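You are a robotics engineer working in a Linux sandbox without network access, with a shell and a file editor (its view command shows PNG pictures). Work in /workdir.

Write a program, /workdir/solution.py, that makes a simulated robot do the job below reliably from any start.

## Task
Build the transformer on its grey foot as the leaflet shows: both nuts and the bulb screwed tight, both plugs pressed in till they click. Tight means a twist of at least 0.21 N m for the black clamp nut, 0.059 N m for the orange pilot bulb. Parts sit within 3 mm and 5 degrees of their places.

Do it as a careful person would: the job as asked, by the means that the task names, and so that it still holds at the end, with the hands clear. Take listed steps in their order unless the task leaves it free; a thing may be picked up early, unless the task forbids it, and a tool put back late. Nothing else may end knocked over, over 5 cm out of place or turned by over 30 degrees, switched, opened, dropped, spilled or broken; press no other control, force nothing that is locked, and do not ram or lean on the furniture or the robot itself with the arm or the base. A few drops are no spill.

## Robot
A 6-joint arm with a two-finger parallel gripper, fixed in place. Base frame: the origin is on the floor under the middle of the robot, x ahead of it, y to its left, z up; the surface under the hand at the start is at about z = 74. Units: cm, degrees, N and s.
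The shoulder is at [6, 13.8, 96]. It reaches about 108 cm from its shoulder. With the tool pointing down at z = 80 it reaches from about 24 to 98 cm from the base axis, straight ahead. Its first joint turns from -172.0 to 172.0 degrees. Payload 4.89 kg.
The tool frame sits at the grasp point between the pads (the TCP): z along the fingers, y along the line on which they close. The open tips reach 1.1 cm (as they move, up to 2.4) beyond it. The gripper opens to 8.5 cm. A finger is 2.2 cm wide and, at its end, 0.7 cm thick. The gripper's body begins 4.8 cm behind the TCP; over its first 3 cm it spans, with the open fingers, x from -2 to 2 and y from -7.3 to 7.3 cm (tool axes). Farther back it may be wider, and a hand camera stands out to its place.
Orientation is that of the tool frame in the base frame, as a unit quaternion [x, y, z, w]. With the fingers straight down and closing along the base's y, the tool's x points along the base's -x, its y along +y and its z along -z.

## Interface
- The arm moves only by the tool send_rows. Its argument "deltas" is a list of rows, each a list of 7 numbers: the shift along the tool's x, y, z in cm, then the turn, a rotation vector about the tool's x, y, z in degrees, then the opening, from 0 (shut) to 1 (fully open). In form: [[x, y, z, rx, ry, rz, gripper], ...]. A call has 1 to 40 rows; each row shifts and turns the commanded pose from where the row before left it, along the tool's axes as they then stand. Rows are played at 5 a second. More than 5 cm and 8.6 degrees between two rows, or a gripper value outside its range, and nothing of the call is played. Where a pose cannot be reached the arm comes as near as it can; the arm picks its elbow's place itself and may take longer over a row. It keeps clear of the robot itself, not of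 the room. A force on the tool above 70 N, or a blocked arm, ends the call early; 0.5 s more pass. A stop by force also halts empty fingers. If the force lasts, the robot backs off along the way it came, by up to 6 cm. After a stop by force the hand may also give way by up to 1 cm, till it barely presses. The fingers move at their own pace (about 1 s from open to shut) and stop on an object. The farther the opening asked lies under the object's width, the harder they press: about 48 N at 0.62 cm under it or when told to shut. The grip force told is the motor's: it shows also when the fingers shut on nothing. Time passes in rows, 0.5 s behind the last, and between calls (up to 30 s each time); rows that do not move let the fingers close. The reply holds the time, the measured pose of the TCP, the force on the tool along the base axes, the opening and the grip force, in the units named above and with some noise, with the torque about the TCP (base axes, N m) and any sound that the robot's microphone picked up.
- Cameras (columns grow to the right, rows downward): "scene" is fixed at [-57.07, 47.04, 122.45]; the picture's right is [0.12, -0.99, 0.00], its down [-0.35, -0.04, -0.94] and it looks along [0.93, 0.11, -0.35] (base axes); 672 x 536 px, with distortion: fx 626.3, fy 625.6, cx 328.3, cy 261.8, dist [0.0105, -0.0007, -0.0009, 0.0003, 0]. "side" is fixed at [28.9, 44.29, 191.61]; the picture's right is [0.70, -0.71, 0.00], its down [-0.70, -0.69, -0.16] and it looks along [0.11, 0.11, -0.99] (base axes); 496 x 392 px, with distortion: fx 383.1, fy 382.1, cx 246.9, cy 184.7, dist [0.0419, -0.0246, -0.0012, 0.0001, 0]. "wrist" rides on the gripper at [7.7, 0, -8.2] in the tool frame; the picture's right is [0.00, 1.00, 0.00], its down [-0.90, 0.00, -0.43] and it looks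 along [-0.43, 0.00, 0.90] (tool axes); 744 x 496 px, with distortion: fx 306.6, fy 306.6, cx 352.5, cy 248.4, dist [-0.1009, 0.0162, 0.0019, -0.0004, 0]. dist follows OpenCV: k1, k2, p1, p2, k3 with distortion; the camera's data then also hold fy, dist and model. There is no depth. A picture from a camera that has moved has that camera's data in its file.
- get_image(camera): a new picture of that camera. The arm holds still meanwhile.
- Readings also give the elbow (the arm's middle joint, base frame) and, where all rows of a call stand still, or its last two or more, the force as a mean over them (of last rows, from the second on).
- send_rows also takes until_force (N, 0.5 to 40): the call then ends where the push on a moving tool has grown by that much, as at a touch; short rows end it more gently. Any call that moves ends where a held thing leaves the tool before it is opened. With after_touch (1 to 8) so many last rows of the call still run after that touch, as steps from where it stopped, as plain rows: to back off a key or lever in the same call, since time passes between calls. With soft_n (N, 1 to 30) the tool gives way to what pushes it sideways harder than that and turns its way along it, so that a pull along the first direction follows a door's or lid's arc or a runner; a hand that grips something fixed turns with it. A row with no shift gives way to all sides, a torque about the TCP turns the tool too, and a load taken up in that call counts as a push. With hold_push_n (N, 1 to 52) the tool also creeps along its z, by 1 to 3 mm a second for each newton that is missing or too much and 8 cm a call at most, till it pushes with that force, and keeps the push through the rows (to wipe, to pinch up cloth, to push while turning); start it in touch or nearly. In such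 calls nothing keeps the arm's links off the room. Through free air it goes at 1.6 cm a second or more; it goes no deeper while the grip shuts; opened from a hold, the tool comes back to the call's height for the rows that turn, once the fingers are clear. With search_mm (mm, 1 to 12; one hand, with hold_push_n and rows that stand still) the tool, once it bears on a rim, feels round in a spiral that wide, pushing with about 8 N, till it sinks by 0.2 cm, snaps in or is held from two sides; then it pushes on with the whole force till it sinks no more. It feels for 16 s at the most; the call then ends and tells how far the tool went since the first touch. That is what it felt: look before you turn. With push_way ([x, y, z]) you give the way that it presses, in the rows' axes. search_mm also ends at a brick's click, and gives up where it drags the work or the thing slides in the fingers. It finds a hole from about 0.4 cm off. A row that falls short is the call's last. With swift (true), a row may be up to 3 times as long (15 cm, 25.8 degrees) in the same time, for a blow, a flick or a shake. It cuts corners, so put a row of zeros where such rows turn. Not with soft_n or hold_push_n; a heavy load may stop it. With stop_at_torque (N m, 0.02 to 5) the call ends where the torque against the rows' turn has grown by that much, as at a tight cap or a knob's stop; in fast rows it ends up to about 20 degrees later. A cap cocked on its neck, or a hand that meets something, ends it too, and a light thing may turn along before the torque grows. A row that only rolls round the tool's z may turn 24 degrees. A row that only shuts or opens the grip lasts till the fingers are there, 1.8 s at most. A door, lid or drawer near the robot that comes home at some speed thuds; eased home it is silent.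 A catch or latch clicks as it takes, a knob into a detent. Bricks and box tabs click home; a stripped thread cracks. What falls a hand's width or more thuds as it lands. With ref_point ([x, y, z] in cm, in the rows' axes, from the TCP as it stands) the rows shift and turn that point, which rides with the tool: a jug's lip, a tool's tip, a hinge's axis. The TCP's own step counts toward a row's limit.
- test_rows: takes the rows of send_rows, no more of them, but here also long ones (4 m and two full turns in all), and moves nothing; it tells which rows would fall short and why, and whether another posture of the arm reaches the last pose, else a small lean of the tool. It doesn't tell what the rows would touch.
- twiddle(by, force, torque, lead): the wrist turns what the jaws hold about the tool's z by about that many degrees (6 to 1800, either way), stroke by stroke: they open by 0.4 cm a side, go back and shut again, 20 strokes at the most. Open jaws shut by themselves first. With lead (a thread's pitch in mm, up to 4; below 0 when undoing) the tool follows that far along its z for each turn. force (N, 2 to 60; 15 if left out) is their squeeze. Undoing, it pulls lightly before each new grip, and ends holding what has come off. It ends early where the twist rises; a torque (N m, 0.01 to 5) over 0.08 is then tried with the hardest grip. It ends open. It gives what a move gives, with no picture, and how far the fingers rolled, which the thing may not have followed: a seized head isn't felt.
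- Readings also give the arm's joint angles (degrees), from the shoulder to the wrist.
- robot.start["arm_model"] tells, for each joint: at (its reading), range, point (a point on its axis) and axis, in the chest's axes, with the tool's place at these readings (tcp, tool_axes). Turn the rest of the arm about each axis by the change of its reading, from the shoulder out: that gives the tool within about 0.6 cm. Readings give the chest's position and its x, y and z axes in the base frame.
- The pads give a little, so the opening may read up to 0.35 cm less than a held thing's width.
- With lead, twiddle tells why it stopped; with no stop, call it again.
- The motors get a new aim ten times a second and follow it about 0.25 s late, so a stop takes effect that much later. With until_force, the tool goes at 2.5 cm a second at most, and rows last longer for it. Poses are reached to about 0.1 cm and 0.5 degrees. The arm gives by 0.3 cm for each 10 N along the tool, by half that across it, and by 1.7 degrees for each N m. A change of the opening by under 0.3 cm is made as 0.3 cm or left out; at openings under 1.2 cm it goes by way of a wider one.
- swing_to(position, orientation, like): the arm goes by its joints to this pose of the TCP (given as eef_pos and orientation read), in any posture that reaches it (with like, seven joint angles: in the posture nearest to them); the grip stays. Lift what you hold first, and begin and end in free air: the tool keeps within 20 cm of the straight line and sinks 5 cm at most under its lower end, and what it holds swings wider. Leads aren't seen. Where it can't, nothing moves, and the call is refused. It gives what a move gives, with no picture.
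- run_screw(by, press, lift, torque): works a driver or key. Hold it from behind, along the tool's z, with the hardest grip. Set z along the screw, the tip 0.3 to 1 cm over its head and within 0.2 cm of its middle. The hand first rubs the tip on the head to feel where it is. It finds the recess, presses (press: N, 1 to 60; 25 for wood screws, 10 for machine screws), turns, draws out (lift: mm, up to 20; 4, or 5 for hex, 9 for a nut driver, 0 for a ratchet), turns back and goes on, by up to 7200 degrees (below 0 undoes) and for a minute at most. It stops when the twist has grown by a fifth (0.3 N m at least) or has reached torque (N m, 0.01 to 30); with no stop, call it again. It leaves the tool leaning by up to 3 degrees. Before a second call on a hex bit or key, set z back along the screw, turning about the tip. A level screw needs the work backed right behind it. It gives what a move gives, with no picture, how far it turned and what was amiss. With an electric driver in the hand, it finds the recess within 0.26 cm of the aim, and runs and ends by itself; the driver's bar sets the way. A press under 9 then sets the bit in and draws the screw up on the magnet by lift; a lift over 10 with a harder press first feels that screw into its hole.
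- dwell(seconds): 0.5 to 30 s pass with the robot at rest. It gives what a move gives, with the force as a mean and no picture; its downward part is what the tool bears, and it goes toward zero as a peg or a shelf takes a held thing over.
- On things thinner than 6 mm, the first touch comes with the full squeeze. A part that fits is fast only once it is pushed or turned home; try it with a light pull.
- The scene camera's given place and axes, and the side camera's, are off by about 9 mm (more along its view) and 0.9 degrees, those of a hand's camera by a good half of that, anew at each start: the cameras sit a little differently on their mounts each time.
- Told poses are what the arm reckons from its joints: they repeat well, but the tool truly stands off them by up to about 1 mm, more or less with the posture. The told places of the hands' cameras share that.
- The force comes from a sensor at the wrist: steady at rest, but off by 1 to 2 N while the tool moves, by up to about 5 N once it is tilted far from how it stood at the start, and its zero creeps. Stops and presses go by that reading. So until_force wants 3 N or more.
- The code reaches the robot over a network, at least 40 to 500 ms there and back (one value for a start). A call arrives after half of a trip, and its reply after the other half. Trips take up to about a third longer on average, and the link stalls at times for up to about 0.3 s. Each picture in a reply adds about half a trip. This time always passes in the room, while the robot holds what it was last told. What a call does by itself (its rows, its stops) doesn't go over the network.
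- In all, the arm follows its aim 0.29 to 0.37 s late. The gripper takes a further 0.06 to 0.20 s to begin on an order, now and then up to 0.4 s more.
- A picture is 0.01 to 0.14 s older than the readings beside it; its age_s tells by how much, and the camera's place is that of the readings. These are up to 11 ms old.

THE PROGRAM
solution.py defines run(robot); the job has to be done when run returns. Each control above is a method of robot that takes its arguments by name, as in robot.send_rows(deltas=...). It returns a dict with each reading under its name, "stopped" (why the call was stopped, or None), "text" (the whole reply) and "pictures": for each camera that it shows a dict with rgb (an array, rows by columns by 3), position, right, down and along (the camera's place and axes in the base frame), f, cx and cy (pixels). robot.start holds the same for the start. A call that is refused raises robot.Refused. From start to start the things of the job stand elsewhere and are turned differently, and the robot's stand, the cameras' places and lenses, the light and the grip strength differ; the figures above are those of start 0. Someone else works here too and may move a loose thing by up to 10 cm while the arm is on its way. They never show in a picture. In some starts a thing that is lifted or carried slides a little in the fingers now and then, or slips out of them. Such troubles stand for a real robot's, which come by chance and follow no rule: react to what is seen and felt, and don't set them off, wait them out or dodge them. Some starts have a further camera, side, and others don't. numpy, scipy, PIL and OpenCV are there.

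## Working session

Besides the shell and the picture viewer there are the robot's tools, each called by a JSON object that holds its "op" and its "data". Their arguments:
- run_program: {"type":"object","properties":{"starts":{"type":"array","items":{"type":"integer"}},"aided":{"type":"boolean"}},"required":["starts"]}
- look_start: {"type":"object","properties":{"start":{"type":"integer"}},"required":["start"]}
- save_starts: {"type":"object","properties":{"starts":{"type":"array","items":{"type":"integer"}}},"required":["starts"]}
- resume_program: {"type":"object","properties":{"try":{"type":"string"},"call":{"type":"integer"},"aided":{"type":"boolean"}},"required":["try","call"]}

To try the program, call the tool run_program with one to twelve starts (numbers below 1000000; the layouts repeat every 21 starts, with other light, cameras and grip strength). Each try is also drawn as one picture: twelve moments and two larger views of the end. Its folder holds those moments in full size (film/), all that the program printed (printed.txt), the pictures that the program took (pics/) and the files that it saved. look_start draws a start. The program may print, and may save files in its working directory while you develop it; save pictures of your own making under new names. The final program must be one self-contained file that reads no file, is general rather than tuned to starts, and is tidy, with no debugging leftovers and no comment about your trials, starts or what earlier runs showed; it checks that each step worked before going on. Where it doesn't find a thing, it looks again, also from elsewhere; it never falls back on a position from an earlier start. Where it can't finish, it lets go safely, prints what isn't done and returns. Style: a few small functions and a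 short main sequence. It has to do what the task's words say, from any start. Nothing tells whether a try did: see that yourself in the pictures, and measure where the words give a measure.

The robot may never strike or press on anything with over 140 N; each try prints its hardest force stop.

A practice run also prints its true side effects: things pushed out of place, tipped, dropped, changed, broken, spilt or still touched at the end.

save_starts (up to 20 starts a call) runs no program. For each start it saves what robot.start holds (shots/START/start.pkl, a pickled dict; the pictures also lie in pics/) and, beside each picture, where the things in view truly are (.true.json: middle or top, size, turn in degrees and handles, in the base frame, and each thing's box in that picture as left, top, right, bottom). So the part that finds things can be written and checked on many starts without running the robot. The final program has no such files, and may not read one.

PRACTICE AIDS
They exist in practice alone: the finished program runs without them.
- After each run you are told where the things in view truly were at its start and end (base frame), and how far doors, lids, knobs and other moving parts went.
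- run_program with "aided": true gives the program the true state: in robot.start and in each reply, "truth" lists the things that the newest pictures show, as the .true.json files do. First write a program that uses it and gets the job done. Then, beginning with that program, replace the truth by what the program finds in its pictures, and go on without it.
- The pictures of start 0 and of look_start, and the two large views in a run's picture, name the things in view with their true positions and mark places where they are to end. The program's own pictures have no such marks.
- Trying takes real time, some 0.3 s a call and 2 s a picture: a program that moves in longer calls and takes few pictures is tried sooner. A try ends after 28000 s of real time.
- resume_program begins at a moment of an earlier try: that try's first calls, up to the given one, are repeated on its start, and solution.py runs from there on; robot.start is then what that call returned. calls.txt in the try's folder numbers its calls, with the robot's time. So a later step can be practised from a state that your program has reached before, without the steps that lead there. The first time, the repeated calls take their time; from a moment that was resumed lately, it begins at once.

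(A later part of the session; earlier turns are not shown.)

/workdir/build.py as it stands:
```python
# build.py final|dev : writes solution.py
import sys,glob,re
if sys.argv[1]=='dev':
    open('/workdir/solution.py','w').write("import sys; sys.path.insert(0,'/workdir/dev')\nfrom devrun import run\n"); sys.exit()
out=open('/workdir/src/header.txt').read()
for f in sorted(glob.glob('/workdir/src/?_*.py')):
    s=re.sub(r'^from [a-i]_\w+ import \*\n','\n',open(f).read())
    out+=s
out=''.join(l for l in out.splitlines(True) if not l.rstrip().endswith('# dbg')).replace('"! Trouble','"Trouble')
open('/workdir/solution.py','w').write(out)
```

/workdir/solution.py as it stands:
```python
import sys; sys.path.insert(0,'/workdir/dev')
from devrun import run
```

```bash
cd /workdir && cat src/f_world.py src/c_parts.py
```

```text
from e_arm import *

# ---------------------------------------------------------------- free space and plans

WALLS = [block((-150, 150), (12, 30), (0, 120)), block((64.5, 90), (-120, 30), (0, 120)),
         block((-150, 150), (-25.5, 30), (63.5, 120)), block((-150, 150), (9, 30), (50, 120))]
PROP = np.array([(x, y, z) for x in (-21, 21) for y, z in ((-9.65, 0), (4.4, 26.5), (9.7, 0))])
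ROOM = Body([*WALLS, PROP])                             # walls, cupboard and leaflet, in the leaflet's axes
TIGHT_ROOM = Body([*WALLS, PROP * (0.87, 1, 1)])        # the same where the leaflet's edge may be brushed
APPROACH, MOST_LEAN = 5.0, 68


@lru_cache(None)
def hand_points(width):
    """Points on the hand at this opening, each with the room it needs."""
    points = []
    for i, corners in enumerate(hand_solids(width)):
        hull, (step, room) = ConvexHull(corners), ((0.8, 0.12), (1.3, 0.35), (1.9, 0.8))[(i > 1) + (i > 7)]
        points += [(*p, room) for p, _ in Shape.hull_skin(hull, step)] + [(*p, room) for p in corners[hull.vertices]]
        if i < 2:
            points += [(*e[0], room) for e in Shape.hull_edges(hull, 0.5)]
    return np.array(points)


def load_points(thing, grasp):
    """Points on a held thing, in the tool's axes, each with the room it needs."""
    points = apply(inv(grasp), np.vstack([thing.shape.corners[::4], thing.shape.edge[::6]]))
    return np.c_[points, np.full(len(points), 0.2)]


def lowest(tools, points):
    return (tools[:, 2, :3] @ points[:, :3].T - points[:, 3]).min(1) + tools[:, 2, 3]


def room_at(places, needs, obstacles):
    spare = np.minimum(places[..., 2] - BENCH - needs, 2)
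    needs = np.broadcast_to(needs, spare.shape)
    for body, T in obstacles:
        local = apply(inv(T), places)
        near = (np.abs(local - body.middle) < body.half + 2 + needs[..., None]).all(-1)
        if near.any():
            spare[near] = np.minimum(spare[near], body.distance(local[near]) - needs[near])
    return spare.min(-1)


def room_for(tools, points, obstacles):
    """The room to spare, up to 2 cm, for the arm and the points that ride with the tool; below 0 out of reach."""
    joints = joints_for(tools)
    spare = np.full(len(tools), -1.0)
    able = allowed(joints)
    if able.any():
        places = points[:, :3] @ tools[able, :3, :3].transpose(0, 2, 1) + tools[able, None, :3, 3]
        spare[able] = np.min([room_at(places, points[:, 3], obstacles), room_at(posture(joints[able])[1], BALLS, obstacles),
                              np.maximum((joints[able, 2] - BENT) / 4, -0.5)], axis=0)
    return spare


def route(start, goal, points, obstacles, floor):
    """Poses of a short free way that keeps above the floor except at its ends; None if there is none."""
    ends = joints_for(np.array([start, goal]))
    steps = [*itertools.product((3, 6, 10, 15, 21), (0,), (0,)), *itertools.product((8, 16), (14,), (-50, 0, 50))]
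    above = [moved(T, UP * rise - heading(bearing(T[:3, 3]) + way) * pull) for T in (start, goal) for rise, pull, way in steps]
    upright = [(q1, q2, q3, q2 + q3, 90, q6) for q1, *_, q6 in ends for q2, q3 in ((-2, 108), (-4, 122), (12, 104))]
    stops = np.vstack([joints_for(np.array(above)), upright])
    stops = np.vstack([ends, stops[room_for(posture(stops)[0], points, obstacles) > 0.5]])
    places = posture(stops)[0][:, :3, 3]
    costs = (np.abs(stops[:, None] - stops) / (4, 5, 8, 8, 8, 8)).max(-1) + np.linalg.norm(places[:, None] - places, axis=2) / 5 + 1
    at_ends = np.clip(room_for(np.array([start, goal]), points, obstacles), -0.9, 0.6)

    @lru_cache(None)
    def leg(i, j):
        tools = posture(sweep(stops[i], stops[j]))[0][1:]
        away = tools[:, None, :3, 3] - places[:2]
        needed = np.minimum((at_ends - 0.05 + 0.2 * np.linalg.norm(away, axis=2)).min(1), 1.5)
        low = (lowest(tools, points) < floor) & (np.linalg.norm(away[..., :2], axis=2).min(1) > 5)
        return None if low.any() or (room_for(tools, points, obstacles) < needed).any() else tools

    while True:
        before, way = dijkstra(costs, indices=0, return_predecessors=True)[1], [1]
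        if before[1] < 0:
            return None
        while way[0]:
            way.insert(0, before[way[0]])
        blocked = next((pair for pair in zip(way, way[1:]) if leg(*pair) is None), None)
        if blocked is None:
            return [T for pair in zip(way, way[1:]) for T in leg(*pair)][:-1] + [goal]
        costs[blocked] = 0


@dataclass(eq=False)
class Grasp:
    pose: np.ndarray        # of the tool, in the thing's axes
    width: float
    opening: float
    cost: float


@lru_cache(None)
def grasps(thing, scant):
    """Ways to hold a thing: from any side of a grip, deep or shallow, the fingers opened wide or barely.

    The scant ones are many more and take it by as little as an edge.
    """
    bites = [(1.1, 0, 0), (0.7, 0, 0.1), (0.4, 0, 0.5), (0, 0, 1.5), (-0.3, 0, 3)]
    bites += [(bite, side * (1.1 - bite), cost) for bite, cost in ((0.55, 0.7), (0.35, 1.4)) for side in (1, -1)]
    angles, twists, spares = np.arange(0, 360, 7.5), (0,), ((1.6, 0), (0.7, 1))
    if scant:
        bites = [(bite, aside, 0) for bite in (0.6, 0, -0.3, -0.6) for aside in (-1, -0.5, 0, 0.5, 1)]
        angles, twists, spares = np.arange(0, 360, 3.75), (0, -7.5, 7.5), ((0.6, 0),)
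    pad = np.array(list(itertools.product(np.linspace(-0.95, 0.95, 11), (0,), np.linspace(-2.05, -0.15, 11))))
    dent, found = min(0.2, thing.squeeze / 4), []
    for (rank, (point, closing, width)), twist, angle, side in itertools.product(enumerate(thing.grips), twists, angles, (1, -1)):
        along = X if closing[2] else UP
        grip = pose(point) @ turn(z=twist) @ pose(axes=np.c_[np.cross(side * closing, along), side * closing, along]) @ turn(y=angle)
        for (bite, aside, cost), (spare, risk) in itertools.product(bites, spares):
            tool, points = grip @ shift(aside, 0, bite - 1.1 - 0.94 * finger_drop(width)), hand_points(width + spare)
            touch = min(np.sum(thing.shape.distance(apply(grip, pad + (aside, y, bite))) < 0) for y in (width / 2 - dent, dent - width / 2))
            if touch >= (7 if scant else 11) and (thing.shape.distance(apply(tool, points[:, :3])) > points[:, 3]).all():
                found.append(Grasp(tool, width, width + spare, cost + risk + (abs(point[0]) + rank + abs(twist)) / 10 + scant * 36 / touch))
    return found


def holds(grasp, places, lean):
    """(cost, index) of the places at which the arm reaches a thing by this grasp within the lean, cheapest first."""
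    tools = places @ grasp.pose
    leans = slant(-tools[:, :3, 2])
    if leans.min() > lean:
        return []
    joints = joints_for(tools)
    able = (leans <= lean) & allowed(joints) & (joints[:, 2] > BENT) & (lowest(tools, hand_points(grasp.width)) > BENCH)
    costs = (leans / 45) ** 2 + (joints[:, 5] / 250) ** 2 + (slant(tools[:, :3, 1]) - 90) ** 2 / 400 + 14 / joints[:, 2].clip(1)
    return sorted((costs[i], i) for i in np.flatnonzero(able))


def hidden(point, tool, obstacles):
    """Whether something stands between the hand's camera and a point."""
    return any(body.hides(apply(inv(T), [point]), apply(inv(T), (tool @ MOUNT)[:3, 3]))[0] for body, T in obstacles)


def plans(thing, starts, goals, lean, obstacles, scant=False):
    """Ways to take a thing from one of the starts to one of the goals, best first: (grasp, start, goal)."""
    places = np.array([T @ twin for T in (*starts, *goals) for twin in thing.twins])
    count = len(thing.twins) * len(starts)

    def drawback(grasp, i):
        tool, middle, lift = places[i] @ grasp.pose, apply(places[i], thing.shape.middle), UP * (2.5 + thing.entry * (i >= count))
        if any(np.linalg.norm(tool[:3, 3] - place) < 0.7 for place in thing.missed):
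            return np.inf
        nearing = np.array([tool @ shift(z=-back) for back in (0, 2, APPROACH)])
        for tools, width in ((nearing, grasp.opening), (np.array([tool, moved(tool, lift)]), grasp.width)):
            if room_for(tools, hand_points(width), obstacles).min() < 0:
                return np.inf
        if i < count:
            return 0.5 * hidden(middle, nearing[-1], obstacles)
        return 1.5 * hidden(middle + lift - 2 * UP, moved(tool, lift - 2 * UP), obstacles)

    queue, rated = [], set()
    for grasp in grasps(thing, scant) if goals else ():
        picks = holds(grasp, places[:count], MOST_LEAN)
        puts = picks and [(2 * cost, count + i) for cost, i in holds(grasp, places[count:], lean)]
        if puts:
            own = grasp.cost + thing.failures * CHANCE.random()
            heapq.heappush(queue, (own + picks[0][0] + puts[0][0], id(grasp), own, grasp, picks, puts))
    while queue and len(rated) < 4000:
        *_, own, grasp, picks, puts = heapq.heappop(queue)
        options = next((options for options in (puts, picks) if (grasp, options[0][1]) not in rated), None)
        if options:
            cost, i = options.pop(0)
            rated.add((grasp, i))
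            bisect.insort(options, (cost + drawback(grasp, i), i))
        else:
            yield grasp, places[picks.pop(0)[1]], places[puts[0][1]]
        if picks and picks[0][0] + puts[0][0] < np.inf:
            heapq.heappush(queue, (own + picks[0][0] + puts[0][0], id(grasp), own, grasp, picks, puts))


def detours(thing, spot, goals, obstacles):
    """Ways to put a thing down on the spot so that it can go to a goal from there."""
    for up in thing.rests:
        places = [resting(thing, up, spot, yaw) for yaw in range(0, 360, 30)]
        onward = {start.tobytes(): start for _, start, _ in itertools.islice(plans(thing, places, goals, thing.lean, obstacles), 40)}
        yield from itertools.islice(plans(thing, [thing.pose], [*onward.values()], MOST_LEAN, obstacles), 4)


def fetches(thing, spot, obstacles):
    """Ways to bring a thing to the spot at all, lying as it best can."""
    for (scant, room), up in itertools.product(((False, ROOM), (True, ROOM), (True, TIGHT_ROOM)), thing.rests):
        places = [resting(thing, up, spot, yaw) for yaw in range(0, 360, 30)]
        yield from itertools.islice(plans(thing, [thing.pose], places, MOST_LEAN, [(room, obstacles[0][1]), *obstacles[1:]], scant), 4)


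def resting(thing, up, spot, yaw):
    """The pose of a thing that lies on a spot with this direction of it up."""
    T = turn(z=yaw) @ pose(axes=Rotation.align_vectors([UP], [up])[0].as_matrix())
    middle, lowest = apply(T, thing.shape.middle), apply(T, thing.shape.corners)[:, 2].min()
    return moved(T, spot - np.r_[middle[:2], lowest])


def settled(thing):
    """A thing's pose, laid flat where it differs from that by less than pictures can tell."""
    ups = np.array([(thing.pose @ twin)[:3, :3] @ up for twin in thing.twins for up in thing.rests])
    up, middle = ups[slant(ups).argmin()], shift(*apply(thing.pose, thing.shape.middle))
    if np.radians(slant(up)) * thing.shape.radius > 0.2 or thing.name == "bulb":
        return thing.pose
    return middle @ turn(*np.degrees(np.cross(up, UP))) @ inv(middle) @ thing.pose


def free_spot(obstacles, leaflet, near):
    """A bare place on the bench within easy reach."""
    spots = np.array([apply(leaflet, (x, y, 0)) for x in range(-44, 45, 2) for y in range(-52, -20, 2)])
    corners = [apply(T, body.skin)[:, :2] for body, T in obstacles[1:]]
    room = np.minimum(cKDTree(np.vstack(corners)).query(spots[:, :2])[0], 13)
    reach = np.linalg.norm(spots[:, :2] - SHOULDER[:2], axis=1)
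    return spots[np.argmax(room - np.abs(reach - 56) / 5 - np.linalg.norm(spots - near, axis=1) / 25)]


def viewpoints(point, distance, here, earlier):
    """Tool poses from which the hand's camera sees a point; near ones with a fresh line of sight come first."""
    outward, sight = bearing(point - SHOULDER), np.array([-np.sin(np.radians(20)), 0, np.cos(np.radians(20))])
    leans = [(0, 0), (0, -20), *itertools.product((-45, 0, 45), (20, 40))]
    tools = np.array([pose(point) @ turn(z=outward + way) @ turn(y=180 - lean) @ turn(z=roll) @ pose(-MOUNT[:3, 3] - distance * sight)
                      for way, lean in leans for roll in range(0, 360, 30)])
    lines = unit((tools @ MOUNT)[:, :3, 3] - point)
    costs = np.abs(joints_for(tools) - joints_for(here)).max(1) / 100 + (slant(lines) / 45) ** 2 + slant(-tools[:, :3, 2]) / 60
    for view in earlier:
        costs += 4 * np.clip(1 - np.linalg.norm(lines - unit(view.eye - point), axis=1) / 0.6, 0, 1)
    return tools[np.argsort(costs)]
from b_shapes import *

# ---------------------------------------------------------------- the kit

X, Y = np.eye(3)[:2]
POST, SLOT = 8.2, 1.0
STANDS = (-7.5, -11.5), (0.5, -11.5), (7.5, -6)


@dataclass(eq=False)
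class Thing:
    name: str
    shape: Shape
    twins: tuple = (np.eye(4),)     # turns that leave it looking the same
    rests: tuple = (UP,)            # its directions that may point up when it lies loose, the usual one first
    grips: tuple = ()               # (point, closing direction, width)
    base: "Thing" = None            # what it is built onto
    seat: np.ndarray = None         # its pose on the base
    entry: float = 0.0              # how far it slides down into the seat
    lean: float = 25.0              # how far the hand may lean at the seat
    rise: float = 0.0               # how far over its seat it stands before it is pressed or screwed home
    torque: float = 0.0             # N m at which it counts as tight
    squeeze: float = 9.0            # how far under its width the fingers are told to go
    stands: tuple = ()              # its poses in the wooden stands of the right board
    pose: np.ndarray = None
    built: bool = False
    failures: int = 0
    missed: tuple = ()              # places of the tool from which it could not be gripped


def spins(count, flip=False):
    return tuple(turn(z=i * 360 / count) @ turn(x=x) for x in (0, 180)[:1 + flip] for i in range(count))


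def foot_shape():
    walls = frame((-6, 6, -5.4, 3.6), (-4.53, 4.53, SLOT - 1.03, SLOT + 1.03), (1.8, 3.75))
    posts = [lathe(*profile, x=x, y=SLOT) for x in (-POST, POST)
             for profile in (((0.8, 1.8), (0.8, 12.2)), ((0.4, 12.2), (0.4, 14.48), (0.28, 14.6)))]
    return Shape([("grey", s) for s in (block(11, 6.5, (0, 1.8), 0.4), *walls)] + [("iron", s) for s in posts], step=0.4)


def core_shape():
    leg = np.vstack([block((2.5, 4.5), 1, (2, 7.6)), block((2.66, 4.34), 0.84, (2, 7.8))])
    return Shape([("iron", s) for s in (block(4.5, 1, (0, 2)), leg, leg * (-1, 1, 1))], crease=35)


def coil_shape(colour):
    layers = (colour, 2.3, (0, 0.44)), ("copper", 2.19, (0.44, 4.76)), (colour, 2.3, (4.76, 5.2))
    solids = [(c, s) for c, half, z in layers for s in frame((-half, half) * 2, (-1.05, 1.05) * 2, z)]
    return Shape(solids + [(colour, block(2.3, (-6.2, -2.3), (0, 1.8)))],
                 rims=[(ring(0.19, 1.8, x, -5, sides=10), UP) for x in (-0.95, 0.95)])


def plug_shape(colour, *more, rims=()):
    pins = [("steel", lathe((0.19, 0), (0.19, -1.1), (0.09, -1.4), x=x, sides=12)) for x in (-0.95, 0.95)]
    return Shape([(colour, block(1.8, 0.91, (0, 1.81), 0.17)), *pins, *more], rims, step=0.15)


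def make_kit():
    """The foot and its parts in the order of the leaflet."""
    foot = Thing("foot", foot_shape(), built=True)
    core = Thing("core", core_shape(), spins(2), (UP, Y, X), [((3.5, 0, 6.6), Y, 2), ((3.5, 0, 6.2), X, 2), ((0, 0, 1), Y, 2)],
                 foot, shift(0, SLOT, 1.8), 1.95)
    blue, red = (Thing(colour + " coil", coil_shape(colour), rests=(UP, X, -X, -Y, -UP), base=core, seat=shift(x, 0, 2), entry=5.8,
                       grips=[((0, 0, 3.8), X, 4.6), ((0, 0, 3.8), Y, 4.6), ((0, 0, 1.4), X, 4.6)])
                 for colour, x in (("blue", -3.5), ("red", 3.5)))
    yoke = Thing("yoke", Shape([("iron", block(4.5, 1, 1))]), [t @ turn(x=x) for t in spins(2, True) for x in (0, 90)],
                 (UP, X), [((0, 0, 0), Y, 2)], core, shift(z=8.8))
    lips = [block(1.79, (1.07, 1.59), (0.05, 0.8)) * (1, side, 1) for side in (-1, 1)]
    saddle = Thing("saddle", Shape([("black", s) for s in (block(1.79, 1.59, (0.8, 1.33)), *lips)], step=0.2), spins(2),
                   (UP, X, Y, -UP), [((0, 0, 0.7), Y, 3.2), ((0, 0, 0.7), X, 3.6)], yoke, shift(z=0.2), 0.8)
    holes = [(ring(0.42, 0.5 * side, x), side * UP) for x in (-POST, POST) for side in (-1, 1)]
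    bar = Thing("bar", Shape([("steel", block(9.7, 1.21, 0.5))], holes, step=0.3), spins(2, True), (UP, Y),
                [((0, 0, 0), Y, 2.4)], foot, shift(0, SLOT, 12.7), 2.4)
    knob = Shape([("black", lathe((1.5, -0.45), (1.5, 0.8), sides=12)), ("black", lathe((0.9, -0.8), (0.9, -0.45)))],
                 [(ring(0.41, 0.8 * side), side * UP) for side in (-1, 1)], step=0.2)
    nuts = [Thing("nut", knob, spins(12), (UP, X, -UP), [((0, 0, 0), Y, 2.9), ((0, 0, 0), heading(75), 3)],
                  foot, shift(x, SLOT, 14), 1.4, 40, rise=0.68, torque=0.21)
            for x in (-POST, POST)]
    socket = plug_shape("white", ("brass", lathe((0.8, 1.8), (0.8, 2.8))), rims=[(ring(0.5, 2.8), UP)])
    plug, holder = (Thing(name, shape, spins(2), (Y, X, -UP), [((0, 0, 0.9), X, 3.6), ((0, 0, 0.9), Y, 1.8)],
                          coil, shift(0, -5, 1.8), 1.4, 62, rise=0.58, stands=[shift(*at, 2.5) for at in STANDS[:2]])
                    for name, shape, coil in (("plug", plug_shape("yellow"), blue), ("holder", socket, red)))
    glass = lathe((0.48, 1.25), (0.905, 1.71), (0.905, 2.7), (0.67, 3.29), (0.27, 3.55))
    bulb = Thing("bulb", Shape([("steel", lathe((0.37, 0.02), (0.45, 0.14), (0.45, 1.25))), ("orange", glass)], step=0.15),
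                 spins(24), (X,), [*(((0, 0, z), Y, 1.8) for z in (2.2, 2.6, 1.75)), ((0, 0, 1.775), UP, 3.55)],
                 holder, shift(z=1.8), 1.03, 62, rise=0.5, torque=0.059, squeeze=0.28, stands=[shift(*STANDS[2], 0.9)])
    return foot, [core, blue, red, yoke, saddle, bar, *nuts, plug, holder, bulb]


def make_furniture():
    """The leaflet and the two boards with what is fixed on them."""
    sheet = np.array([(x, y, z) for x in (-21, 21) for y, z in ((-9.65, 0), (4.4, 26.5), (4.8, 26.2), (-9.2, 0))])
    plank = block(12.5, 16, (0, 0.9))
    rests = [block((x - 0.3, x + 0.3), (10, 14), (0.9, 1.7)) for x in (-5.4, 5.4)]
    stands = [block((x - w, x + w), (y - 1.1, y + 1.1), (0.9, top)) for (x, y), w, top in zip(STANDS, (2, 2, 1.1), (2.5, 2.5, 2))]
    holes = [ring(0.26, 2.5, x + side, y, sides=10) for x, y in STANDS[:2] for side in (-0.95, 0.95)] + [ring(0.5, 2, *STANDS[2])]
    return [Thing("leaflet", Shape([("paper", sheet)], step=1)),
            Thing("board", Shape([("wood", s) for s in (plank, *rests)], step=0.6)),
            Thing("board", Shape([("wood", s) for s in (plank, *stands)], [(hole, UP) for hole in holes], step=0.4))]
```

```bash
cd /workdir && python build.py final && wc solution.py && python -c "import solution"
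```

```text
 1605 10525 82348 solution.py
```

{"op": "run_program", "data": {"starts": [13]}}

```text
start 13: the program ran to its end; ended at 1742 s after 732 calls; force stops 1, the hardest at 70 N; side effects: none; picture: runs/028_start13/film.png
truly, at the start (base frame, cm): transformer foot middle [59.6, 45.5, 81.3], turned -126.0 degrees; iron core middle [50.6, 84.9, 77.9], turned 94.0 degrees; blue coil middle [19.2, 64.5, 77.5], turned -89.0 degrees; red coil middle [54.6, 23.1, 76.6], turned -21.0 degrees; iron yoke middle [35.5, 45.3, 75.0], turned -141.0 degrees; rubber saddle middle [21.0, 51.4, 75.2], turned -174.0 degrees; clamp bar middle [42.2, 72.4, 76.2], turned -45.0 degrees; black clamp nut middle [74.7, 34.5, 75.7], turned -106.0 degrees; black clamp nut middle [75.0, 41.8, 74.8], turned -40.0 degrees; yellow link plug middle [85.9, 8.7, 75.8], turned -28.0 degrees; white bulb holder middle [85.0, 31.3, 75.8], turned 136.0 degrees; orange pilot bulb middle [92.0, 23.7, 75.8], turned -111.0 degrees; left transformer parts board middle [33.7, 63.9, 74.8], turned -45.0 degrees; transformer leaflet middle [73.3, 65.6, 87.3], turned -45.0 degrees
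truly, at the end (base frame, cm): transformer foot middle [59.6, 45.5, 81.3], turned -127.0 degrees; iron core middle [60.4, 44.9, 79.7], turned -127.0 degrees; blue coil middle [60.9, 48.8, 80.4], turned -126.0 degrees; red coil middle [56.8, 43.3, 80.4], turned -128.0 degrees; iron yoke middle [60.5, 45.0, 84.6], turned -125.0 degrees; rubber saddle middle [60.5, 45.0, 85.5], turned -125.0 degrees; clamp bar middle [60.4, 45.0, 86.7], turned -126.0 degrees; black clamp nut middle [55.5, 38.3, 88.0], turned -96.0 degrees; black clamp nut middle [65.2, 51.5, 88.0], turned 25.0 degrees; yellow link plug middle [58.5, 50.6, 79.8], turned 54.0 degrees; white bulb holder middle [54.4, 45.2, 80.3], turned 52.0 degrees; orange pilot bulb middle [86.8, 14.3, 76.7], turned -179.0 degrees; left transformer parts board middle [33.7, 63.9, 74.8], turned -45.0 degrees; transformer leaflet middle [73.3, 65.6, 87.3], turned -45.0 degrees
Trouble: the saddle does not sit in its place.
Trouble: the plug is not home.
Trouble: the plug is not home.
Trouble: the plug is not home.
Trouble: the holder is not home.
Trouble: the holder is not home.
Trouble: the holder is not home.
Trouble: the holder is not home.
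Trouble: the holder is not home.
Trouble: the holder is not home.
Not mounted: holder, bulb.
```

```bash
cd /workdir && ls runs/028_start13 && ls runs/028_start13/pics | wc -l && ls runs/028_start13/pics | tail -40 | tr '\n' ' ' && head -5 runs/028_start13/calls.txt && tail -150 runs/028_start13/calls.txt | cut -c1-160 | head -70
```

```text
calls.txt
film
film.png
pics
printed.txt
solution.py
490
729_wrist.json 729_wrist.png 731_wrist.json 731_wrist.png 733_wrist.json 733_wrist.png 735_wrist.json 735_wrist.png 736_wrist.json 736_wrist.png 738_wrist.json 738_wrist.png 742_wrist.json 742_wrist.png 749_wrist.json 749_wrist.png 751_wrist.json 751_wrist.png 757_wrist.json 757_wrist.png 759_wrist.json 759_wrist.png 761_wrist.json 761_wrist.png 763_wrist.json 763_wrist.png 765_wrist.json 765_wrist.png 767_wrist.json 767_wrist.png 768_wrist.json 768_wrist.png 770_wrist.json 770_wrist.png 773_wrist.json 773_wrist.png 781_wrist.json 781_wrist.png 783_wrist.json 783_wrist.png 1 3.6 s send_rows
2 3.7 s get_image
3 6.2 s send_rows
4 6.3 s get_image
5 8.8 s send_rows
583 1444.5 s get_image
584 1449.0 s send_rows
585 1449.1 s get_image
586 1452.9 s send_rows
587 1453.0 s get_image
588 1457.2 s send_rows
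589 1457.3 s get_image
590 1460.1 s send_rows
591 1460.4 s get_image
592 1463.0 s send_rows
593 1463.1 s get_image
594 1465.9 s send_rows
595 1466.0 s get_image
596 1468.8 s send_rows
597 1469.0 s get_image
598 1471.3 s send_rows
599 1471.5 s get_image
600 1474.2 s send_rows
601 1474.5 s get_image
602 1477.3 s send_rows
603 1477.4 s get_image
604 1477.6 s get_image
605 1480.2 s send_rows
606 1480.4 s get_image
607 1481.7 s send_rows
608 1488.7 s send_rows
609 1488.9 s get_image
610 1490.4 s send_rows
611 1492.4 s send_rows
612 1496.8 s send_rows
613 1502.1 s send_rows
614 1508.3 s send_rows
615 1510.1 s send_rows
616 1510.2 s get_image
617 1514.4 s send_rows
618 1514.7 s get_image
619 1516.0 s send_rows
620 1517.8 s send_rows
621 1519.2 s send_rows
622 1520.4 s send_rows
623 1523.3 s send_rows
624 1523.5 s get_image
625 1527.3 s send_rows
626 1527.4 s get_image
627 1530.0 s send_rows
628 1530.1 s get_image
629 1533.5 s send_rows
630 1533.6 s get_image
631 1538.0 s send_rows
632 1538.3 s get_image
633 1542.0 s send_rows
634 1542.2 s get_image
635 1542.4 s get_image
636 1545.8 s send_rows
637 1546.0 s get_image
638 1547.3 s send_rows
639 1553.6 s send_rows
640 1553.8 s get_image
641 1555.2 s send_rows
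642 1557.4 s send_rows
643 1561.8 s send_rows
644 1567.0 s send_rows
645 1573.2 s send_rows
646 1575.0 s send_rows
647 1575.1 s get_image
648 1579.3 s send_rows
649 1579.4 s get_image
650 1580.7 s send_rows
651 1582.5 s send_rows
652 1583.9 s send_rows
```

View /workdir/runs/028_start13/film.png

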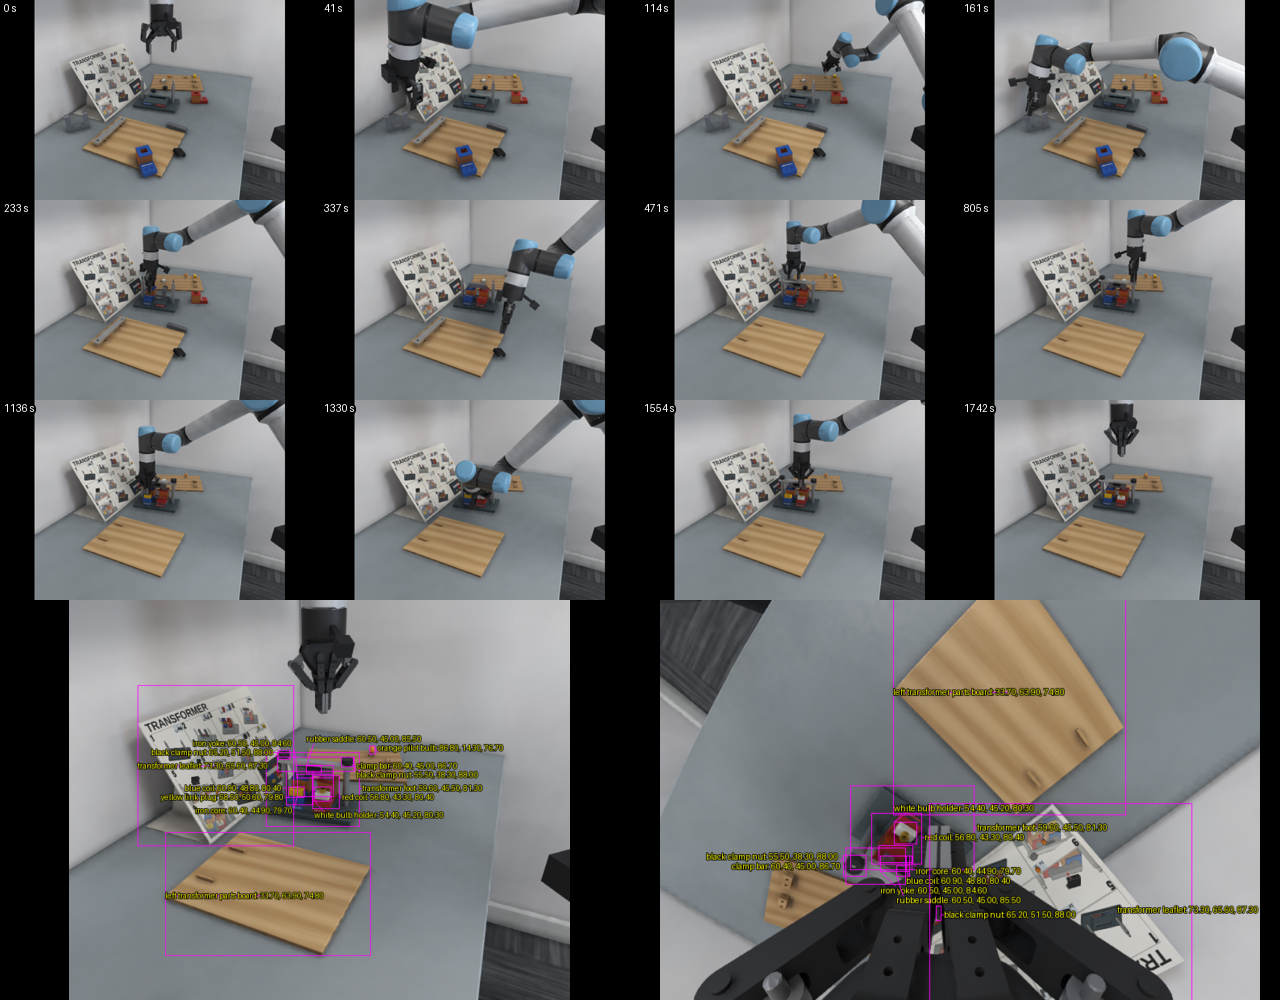

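```bash
cd /workdir && cat dev/data.py dev/logged.py dev/look.py && cat src/d_fit.py && cat runs/028_start13/pics/783_wrist.json && ls runs/028_start13/pics/*.json | sed 's/.*\///' | cut -d_ -f1 | tr '\n' ' '; echo; grep get_image runs/028_start13/calls.txt | cut -d' ' -f1 | tr '\n' ' '
```

```text
import sys; sys.path.insert(0,'/workdir/dev')
from logged import *
from h_cell import *
from world import NAMES,rough
from show import sheet,gam,crop
FULL=['007_start1','007_start17',*[f'008_start{s}' for s in(3,5,9,11,13,16,18)]]
PART=[f'008_start{s}' for s in(2,4,12,19,20)]
def load(run): return pickle.load(open(f'/workdir/runs/{run}/log.pkl','rb'))
def tp(r): return pose(r['eef_pos'],Rotation.from_quat(r['orientation']).as_matrix())
def view(l,fix=np.eye(4)): return View(picture(l),tp(l['r']),l['r']['gripper_width'],fix)
def views(D,tag,fix=np.eye(4)): return [view(l,fix) for l in D['log'] if l['tag']==tag and l['cam']=='wrist']
class Fake:
    start={'eef_pos':[50,0,100],'orientation':[0,1,0,0],'gripper_width':8.5}
def truth_of(D,cell):
    out={}; nuts=list(D['truth'].get('black clamp nut',[]))
    for th in [cell.foot,*cell.parts,cell.leaflet,*cell.boards]:
        name=NAMES.get(th.name) or ('left' if th is cell.boards[0] else 'right')+' transformer parts board'
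        L=([nuts.pop()] if nuts else []) if th.name=='nut' else D['truth'].get(name,[])
        if L: out[th]=L[0]
    return out
def draw(items,v,size=400,h=None,g=.8,at=None):
    U=[v.pixels(apply(T,S.edge[S.outline(apply(inv(T),v.eye))])) for S,T in items]; u=U[0]
    c=(u.min(0)+u.max(0))/2 if at is None else at; h=h or np.ptp(u,axis=0).max()*.65
    im=gam(crop(v.rgb,c,h,size),g)
    for u,col in zip(U,[(0,255,0),(255,0,255),(0,255,255),(255,255,0)]*5):
        for p in (u-c)*size/(2*h)+size/2:
            if np.abs(p).max()<3000: cv2.circle(im,(int(p[0]*8),int(p[1]*8)),5,col,-1,cv2.LINE_AA,3)
    return im
def label(im,t): cv2.putText(im,t,(4,16),0,.5,(255,255,0),1,cv2.LINE_AA); return im
def euler(T): return Rotation.from_matrix(T[:3,:3]).as_euler('ZYX',degrees=True)
import sys,pickle,time; sys.path.insert(0,'/workdir/src')
import numpy as np, cv2
np.set_printoptions(precision=2,suppress=True,linewidth=220)
USUAL=('stopped','text','clock','eef_pos','orientation','ft_force','torque','gripper_width','grip_force','joint angles','elbow',"joints allow a turn about the tool's z of",'chest position','chest axes','truth','pictures','mean force','stops so far')
def q3(r):
    from e_arm import joints_for,pose,Rotation
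    return joints_for(pose(r['eef_pos'],Rotation.from_quat(r['orientation']).as_matrix()))[2]
class Logged:
    """Wraps the robot: one line a call, pictures and truth kept."""
    def __init__(s,robot):
        s.robot=robot; s.start=robot.start; s.Refused=robot.Refused; s.n=0; s.log=[]; s.tag=''; s.truth={}; s.last=robot.start
        s.note(robot.start); s.out=sys.stdout; sys.stdout=open('log.txt','w',buffering=1)
        for c,p in (robot.start.get('pictures') or {}).items(): s.keep(c,p,robot.start.get('truth'))
    state=staticmethod(lambda:None)
    def note(s,r):
        for t in r.get('truth') or []:
            L=s.truth.setdefault(t['name'],[])
            if 'nut' in t['name']:
                L[:]=[o for o in L if np.linalg.norm(np.subtract(o['centre'],t['centre']))>2][-1:]+[t]
            else: L[:]=[t]
    def keep(s,cam,p,truth):
        p=dict(p); p['png']=cv2.imencode('.png',p.pop('rgb'),[cv2.IMWRITE_PNG_COMPRESSION,1])[1]
        s.log.append(dict(n=s.n,tag=s.tag,cam=cam,pic=p,truth=truth,state=s.state(),r={k:s.last[k] for k in('eef_pos','orientation','gripper_width','clock')}))
    def save(s,**more): pickle.dump(dict(log=s.log,truth=s.truth,**more),open('log.pkl','wb')); sys.stdout=s.out; print(''.join(l[:200] for l in open('log.txt') if l.startswith('!'))[-1500:])
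    def __getattr__(s,name):
        def call(**k):
            r=getattr(s.robot,name)(**k); s.n+=1; s.note(r)
            if name=='get_image': s.keep(k['camera'],r['pictures'][k['camera']],r.get('truth')); print(f'  #{s.n} pic {len(s.log)-1} {s.tag}',flush=True); return r
            if 'eef_pos' in r:
                s.last=r; opts=' '.join(f'{a}={b}' for a,b in k.items() if a not in('deltas','push_way'))
                f=lambda v,n=2:' '.join(f'{x:.{n}f}' for x in v)
                print(f"  #{s.n} {r['clock']:.0f}s {name if name!='send_rows' else len(k['deltas'])} {opts} p={f(r['eef_pos'])} F={f(r.get('mean force',r['ft_force']),1)} M={f(r['torque'])} w={r['gripper_width']}/{r['grip_force']:.0f}"+(f" q3={r['joint angles'][3]}/{q3(r):.1f}" if r['joint angles'][3]<35 else ''),(r['stopped'] or '').split(';')[0].replace('the force on the tool changed by as much as was asked','touch'),{a:b for a,b in r.items() if a not in USUAL and not a.startswith('stopped')} or '',flush=True)
            return r
        return call
def load(run):
    import glob
    D=pickle.load(open(sorted(glob.glob(f'/workdir/runs/{run}*/log.pkl'))[-1],'rb'))
    return D
def picture(l): return {**l['pic'],'rgb':cv2.imdecode(l['pic']['png'],1)}
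# look.py RUN size halfwidth cx cy call... : crops of logged pictures by call number (halfwidth 0: whole picture)
from data import *
import glob,os
run=os.path.basename(sorted(glob.glob(f'/workdir/runs/{sys.argv[1]}*'))[-1])
D=load(run); size,h,cx,cy=map(int,sys.argv[2:6]); L=[l for l in D['log'] if l['cam']=='wrist']
def one(n):
    l=min(L,key=lambda l:abs(l['n']-n)); im=picture(l)['rgb']
    return label(gam(crop(im,np.array([cx,cy]),h,size) if h else cv2.resize(im,(size,size*2//3),interpolation=cv2.INTER_AREA),.8),str(l['n']))
ims=[one(int(i)) for i in sys.argv[6:]]
sheet(ims,min(len(ims),1200//size))
from c_parts import *

# ---------------------------------------------------------------- pictures, and poses fitted to their edges

MOUNT = shift(7.7, 0, -8.2) @ turn(y=-25.5) @ turn(z=90)


@lru_cache(None)
def hand_body(width):
    return Body(hand_solids(width)[:9])


def sample(image, at, how=cv2.INTER_LINEAR):
    """The image's values at rows of pixel places; 0 outside."""
    return cv2.remap(image, at.astype(np.float32), None, how)


def camera_pose(picture):
    return pose(picture["position"], Rotation.from_matrix(np.array([picture[a] for a in ("right", "down", "along")]).T).as_matrix())


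class View:
    """A picture freed of its distortion."""

    def __init__(self, picture, tool, width, fix=np.eye(4)):
        self.pose = camera_pose(picture) @ fix
        self.tool, self.hand = tool, (hand_body(round(width, 1)), tool)
        rows, columns = picture["rgb"].shape[:2]
        self.f, self.centre = picture["f"], np.array([picture["cx"] + 40, picture["cy"] + 20])
        lens = np.array([[self.f, 0, picture["cx"]], [0, picture.get("fy", self.f), picture["cy"]], [0, 0, 1]])
        ideal = np.array([[self.f, 0, self.centre[0]], [0, self.f, self.centre[1]], [0, 0, 1]])
        x, y = cv2.initUndistortRectifyMap(lens, np.array(picture.get("dist", np.zeros(5)), float), None, ideal,
                                           (columns + 80, rows + 40), cv2.CV_32FC1)
        self.rgb = cv2.remap(np.ascontiguousarray(picture["rgb"]), x, y, cv2.INTER_CUBIC, borderMode=cv2.BORDER_REPLICATE)
        self.valid = np.uint8((x > 2) & (x < columns - 3) & (y > 2) & (y < rows - 3))
        smooth = cv2.GaussianBlur(np.sqrt(self.rgb + np.float32(8)), (0, 0), 0.7)
        self.dx, self.dy = cv2.Sobel(smooth, -1, 1, 0, scale=1 / 8), cv2.Sobel(smooth, -1, 0, 1, scale=1 / 8)

    @property
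    def eye(self):
        return self.pose[:3, 3]

    def pixels(self, points):
        seen = (points - self.eye) @ self.pose[:3, :3]
        return seen[..., :2] / np.maximum(seen[..., 2:], 1e-3) * self.f + self.centre

    def paint(self, mask, corners):
        """Clears the mask where a convex solid covers it."""
        depth = (corners - self.eye) @ self.pose[:3, 2] - 1
        near, far = corners[depth <= 0], corners[depth > 0]
        if len(far):
            cuts = far[:, None] + (near - far[:, None]) * (depth[depth > 0, None] / np.subtract.outer(depth[depth > 0], depth[depth <= 0]))[..., None]
            cv2.fillConvexPoly(mask, cv2.convexHull(np.int32(self.pixels(np.vstack([far, *cuts])))), 0)

    def shows(self, points, blockers=()):
        """Which points lie in the picture with nothing in front of them."""
        shown = sample(self.valid, self.pixels(points)[None], cv2.INTER_NEAREST)[0] > 0
        for (body, T), grown in ((self.hand, 0.12), *((blocker, -0.02) for blocker in blockers)):
            if shown.any():
                shown[shown] = ~body.hides(apply(inv(T), points[shown]), apply(inv(T), self.eye), grown)
        return shown

    def nearest_edges(self, at, normals, reach):
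        """How far along each normal an edge lies, in pixels, and how distinct it is."""
        steps = np.arange(-reach - 0.5, reach + 0.6, 0.5)
        line = at[:, None] + steps[:, None] * normals[:, None]
        sideways = normals[:, None, ::-1] * (1, -1)
        slope = sum(sample(self.dx, line + k * sideways) * normals[:, None, :1]
                    + sample(self.dy, line + k * sideways) * normals[:, None, 1:] for k in (-1, 0, 1))
        slope = np.linalg.norm(slope / 3, axis=2)
        before, here, after = slope[:, :-2], slope[:, 1:-1], slope[:, 2:]
        merit = np.where((here >= before) & (here > after), np.sqrt(here) * np.exp(-0.5 * (steps[1:-1] / reach) ** 2), 0)
        best = np.arange(len(at)), merit.argmax(1)
        offset = steps[1:-1][best[1]] + 0.25 * (before - after)[best] / np.minimum((before - 2 * here + after)[best], -1e-6)
        return np.where(merit[best] > 0, [offset, np.clip((here[best] - 0.06) / 0.2, 0, 1)], 0)


def edge_terms(shape, T, view, reach, blockers):
    """A shape's visible edge points, how their misses change as they move, the misses, and their weights."""
    chosen = shape.outline(apply(inv(T), view.eye))
    chosen = chosen[view.shows(apply(T, shape.edge[chosen]), blockers)] if len(chosen) else chosen
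    if not len(chosen):
        return np.zeros((0, 3)), np.zeros((0, 3)), np.zeros(0), np.zeros(0)
    points = apply(T, shape.edge[chosen])
    at = view.pixels(points)
    normals = unit(view.pixels(points + 0.01 * shape.along[chosen] @ T[:3, :3].T) - at)[:, ::-1] * (1, -1)
    slopes = np.stack([dot(view.pixels(points + 0.01 * axis) - at, normals)[:, 0] / 0.01 for axis in np.eye(3)], 1)
    return points, slopes, *view.nearest_edges(at, normals, reach)


def leverage(points, slopes, T):
    """How the misses change as the points shift along and turn about the axes of T."""
    return np.c_[slopes @ T[:3, :3], np.radians(np.cross(points - T[:3, 3], slopes)) @ T[:3, :3]]


def nudge(x):
    return shift(*x[:3]) @ turn(*x[3:])


def fit(shape, guess, views, spread, blockers=(), reaches=(5, 3, 2, 1.5), axes=np.eye(3), slack=np.full(6, 1e-6)):
    """Draws a pose onto the edges in the views.

    spread tells how far it may stray from the guess along and about the axes, slack how far the camera may
    be off its place. Gives the pose, the share of its edges that were found, and the camera's correction.
    """
    pivot, x = pose(apply(guess, shape.middle), axes), np.zeros(12)
    stiffness = np.r_[spread, slack] ** -2.0
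    T, cameras = guess, [view.pose for view in views]
    for reach in reaches:
        terms = [edge_terms(shape, T, view, reach, blockers) for view in views]
        J = np.vstack([np.c_[leverage(points, slopes, pivot), -leverage(points, slopes, view.pose)]
                       for (points, slopes, _, _), view in zip(terms, views)])
        misses, weights = (np.concatenate([term[i] for term in terms]) for i in (2, 3))
        step = np.zeros(12)
        for _ in range(6):
            trust = weights / (1 + ((misses - J @ step) / (0.25 * reach + 0.1)) ** 2)
            step = np.linalg.solve(J.T * trust @ J + np.diag(stiffness), J.T @ (trust * misses) - stiffness * x)
        x += step
        T = pivot @ nudge(x[:6]) @ inv(pivot) @ guess
        for view, camera in zip(views, cameras):
            view.pose = camera @ nudge(x[6:])
    return T, (weights * (np.abs(misses - J @ step) < 1)).sum() / (len(weights) + 5), nudge(x[6:])


def best_fit(shape, guesses, views, spread, blockers, axes=np.eye(3), reaches=(6, 4, 3, 2, 1.5)):
    """The pose that fits best, and its share of edges; among about equal ones, that nearest to the first guess."""
    middle = shift(*shape.middle)
    fits = [fit(shape, T, views, spread, blockers, reaches, axes)[:2] for T in guesses]
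    return max(fits, key=lambda found: found[1] - np.dot(gap(found[0] @ middle, guesses[0] @ middle), (0.25, 0.012)) / shape.radius)


def around(T, step):
    """A pose and its eight neighbours in the ground plane."""
    return [T @ shift(x, y) for x in (0, -step, step) for y in (0, -step, step)]
{"position": [52.36, 38.65, 98.31], "right": [-0.9546, 0.2979, -0.0027], "down": [0.2682, 0.8634, 0.4273], "along": [0.1295, 0.4072, -0.9041], "f": 306.6, "cx": 352.5, "cy": 248.4, "fy": 306.6, "dist": [-0.1009, 0.0162, 0.0019, -0.0004, 0], "model": "radial", "age_s": 0.04}000 000 000 002 005 007 010 012 015 017 020 023 025 028 030 033 035 038 040 043 045 049 057 063 074 077 079 082 085 093 095 101 103 105 108 111 118 124 130 132 134 136 140 147 152 158 160 162 164 168 174 177 182 184 186 188 192 198 204 209 211 218 220 222 223 225 227 229 233 239 241 246 248 251 253 256 263 265 270 272 274 276 280 286 288 294 296 299 313 315 317 319 322 328 331 337 339 342 356 359 361 363 366 372 374 380 382 386 392 394 400 402 404 406 408 410 411 414 417 424 426 432 434 436 438 441 443 445 447 449 451 453 455 457 459 460 462 465 473 475 481 483 485 487 489 491 492 494 496 498 501 508 510 516 518 521 527 529 532 538 541 543 545 548 558 560 563 569 571 578 580 583 589 591 597 599 601 603 605 607 608 610 614 621 623 629 631 633 635 637 639 641 643 645 647 649 651 654 656 657 659 662 669 671 677 679 681 683 685 687 688 690 694 701 703 709 711 713 715 717 719 721 723 725 727 729 731 733 735 736 738 742 749 751 757 759 761 763 765 767 768 770 773 781 783 
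2 4 6 8 10 12 14 16 18 20 22 24 26 28 30 32 34 36 39 45 50 59 61 63 65 68 74 76 81 83 85 87 90 96 101 106 108 110 112 115 121 126 131 133 135 137 140 146 148 153 155 157 159 162 168 173 178 180 186 188 190 191 193 195 197 200 206 208 213 215 217 219 222 228 230 235 237 239 241 244 250 252 257 259 262 273 275 277 279 282 288 290 296 298 301 313 315 317 319 322 328 330 336 338 341 347 349 355 357 359 361 363 365 366 368 371 378 380 386 388 390 392 394 396 398 400 402 404 406 408 410 412 413 415 418 425 427 433 435 437 439 441 443 444 446 448 450 453 459 461 467 469 472 478 480 483 489 491 493 495 498 508 510 513 519 521 527 529 532 538 540 546 548 550 552 554 556 557 559 562 569 571 577 579 581 583 585 587 589 591 593 595 597 599 601 603 604 606 609 616 618 624 626 628 630 632 634 635 637 640 647 649 655 657 659 661 663 665 667 669 671 673 675 677 679 681 682 684 687 694 696 702 704 706 708 710 712 713 715 718 725 727 
```

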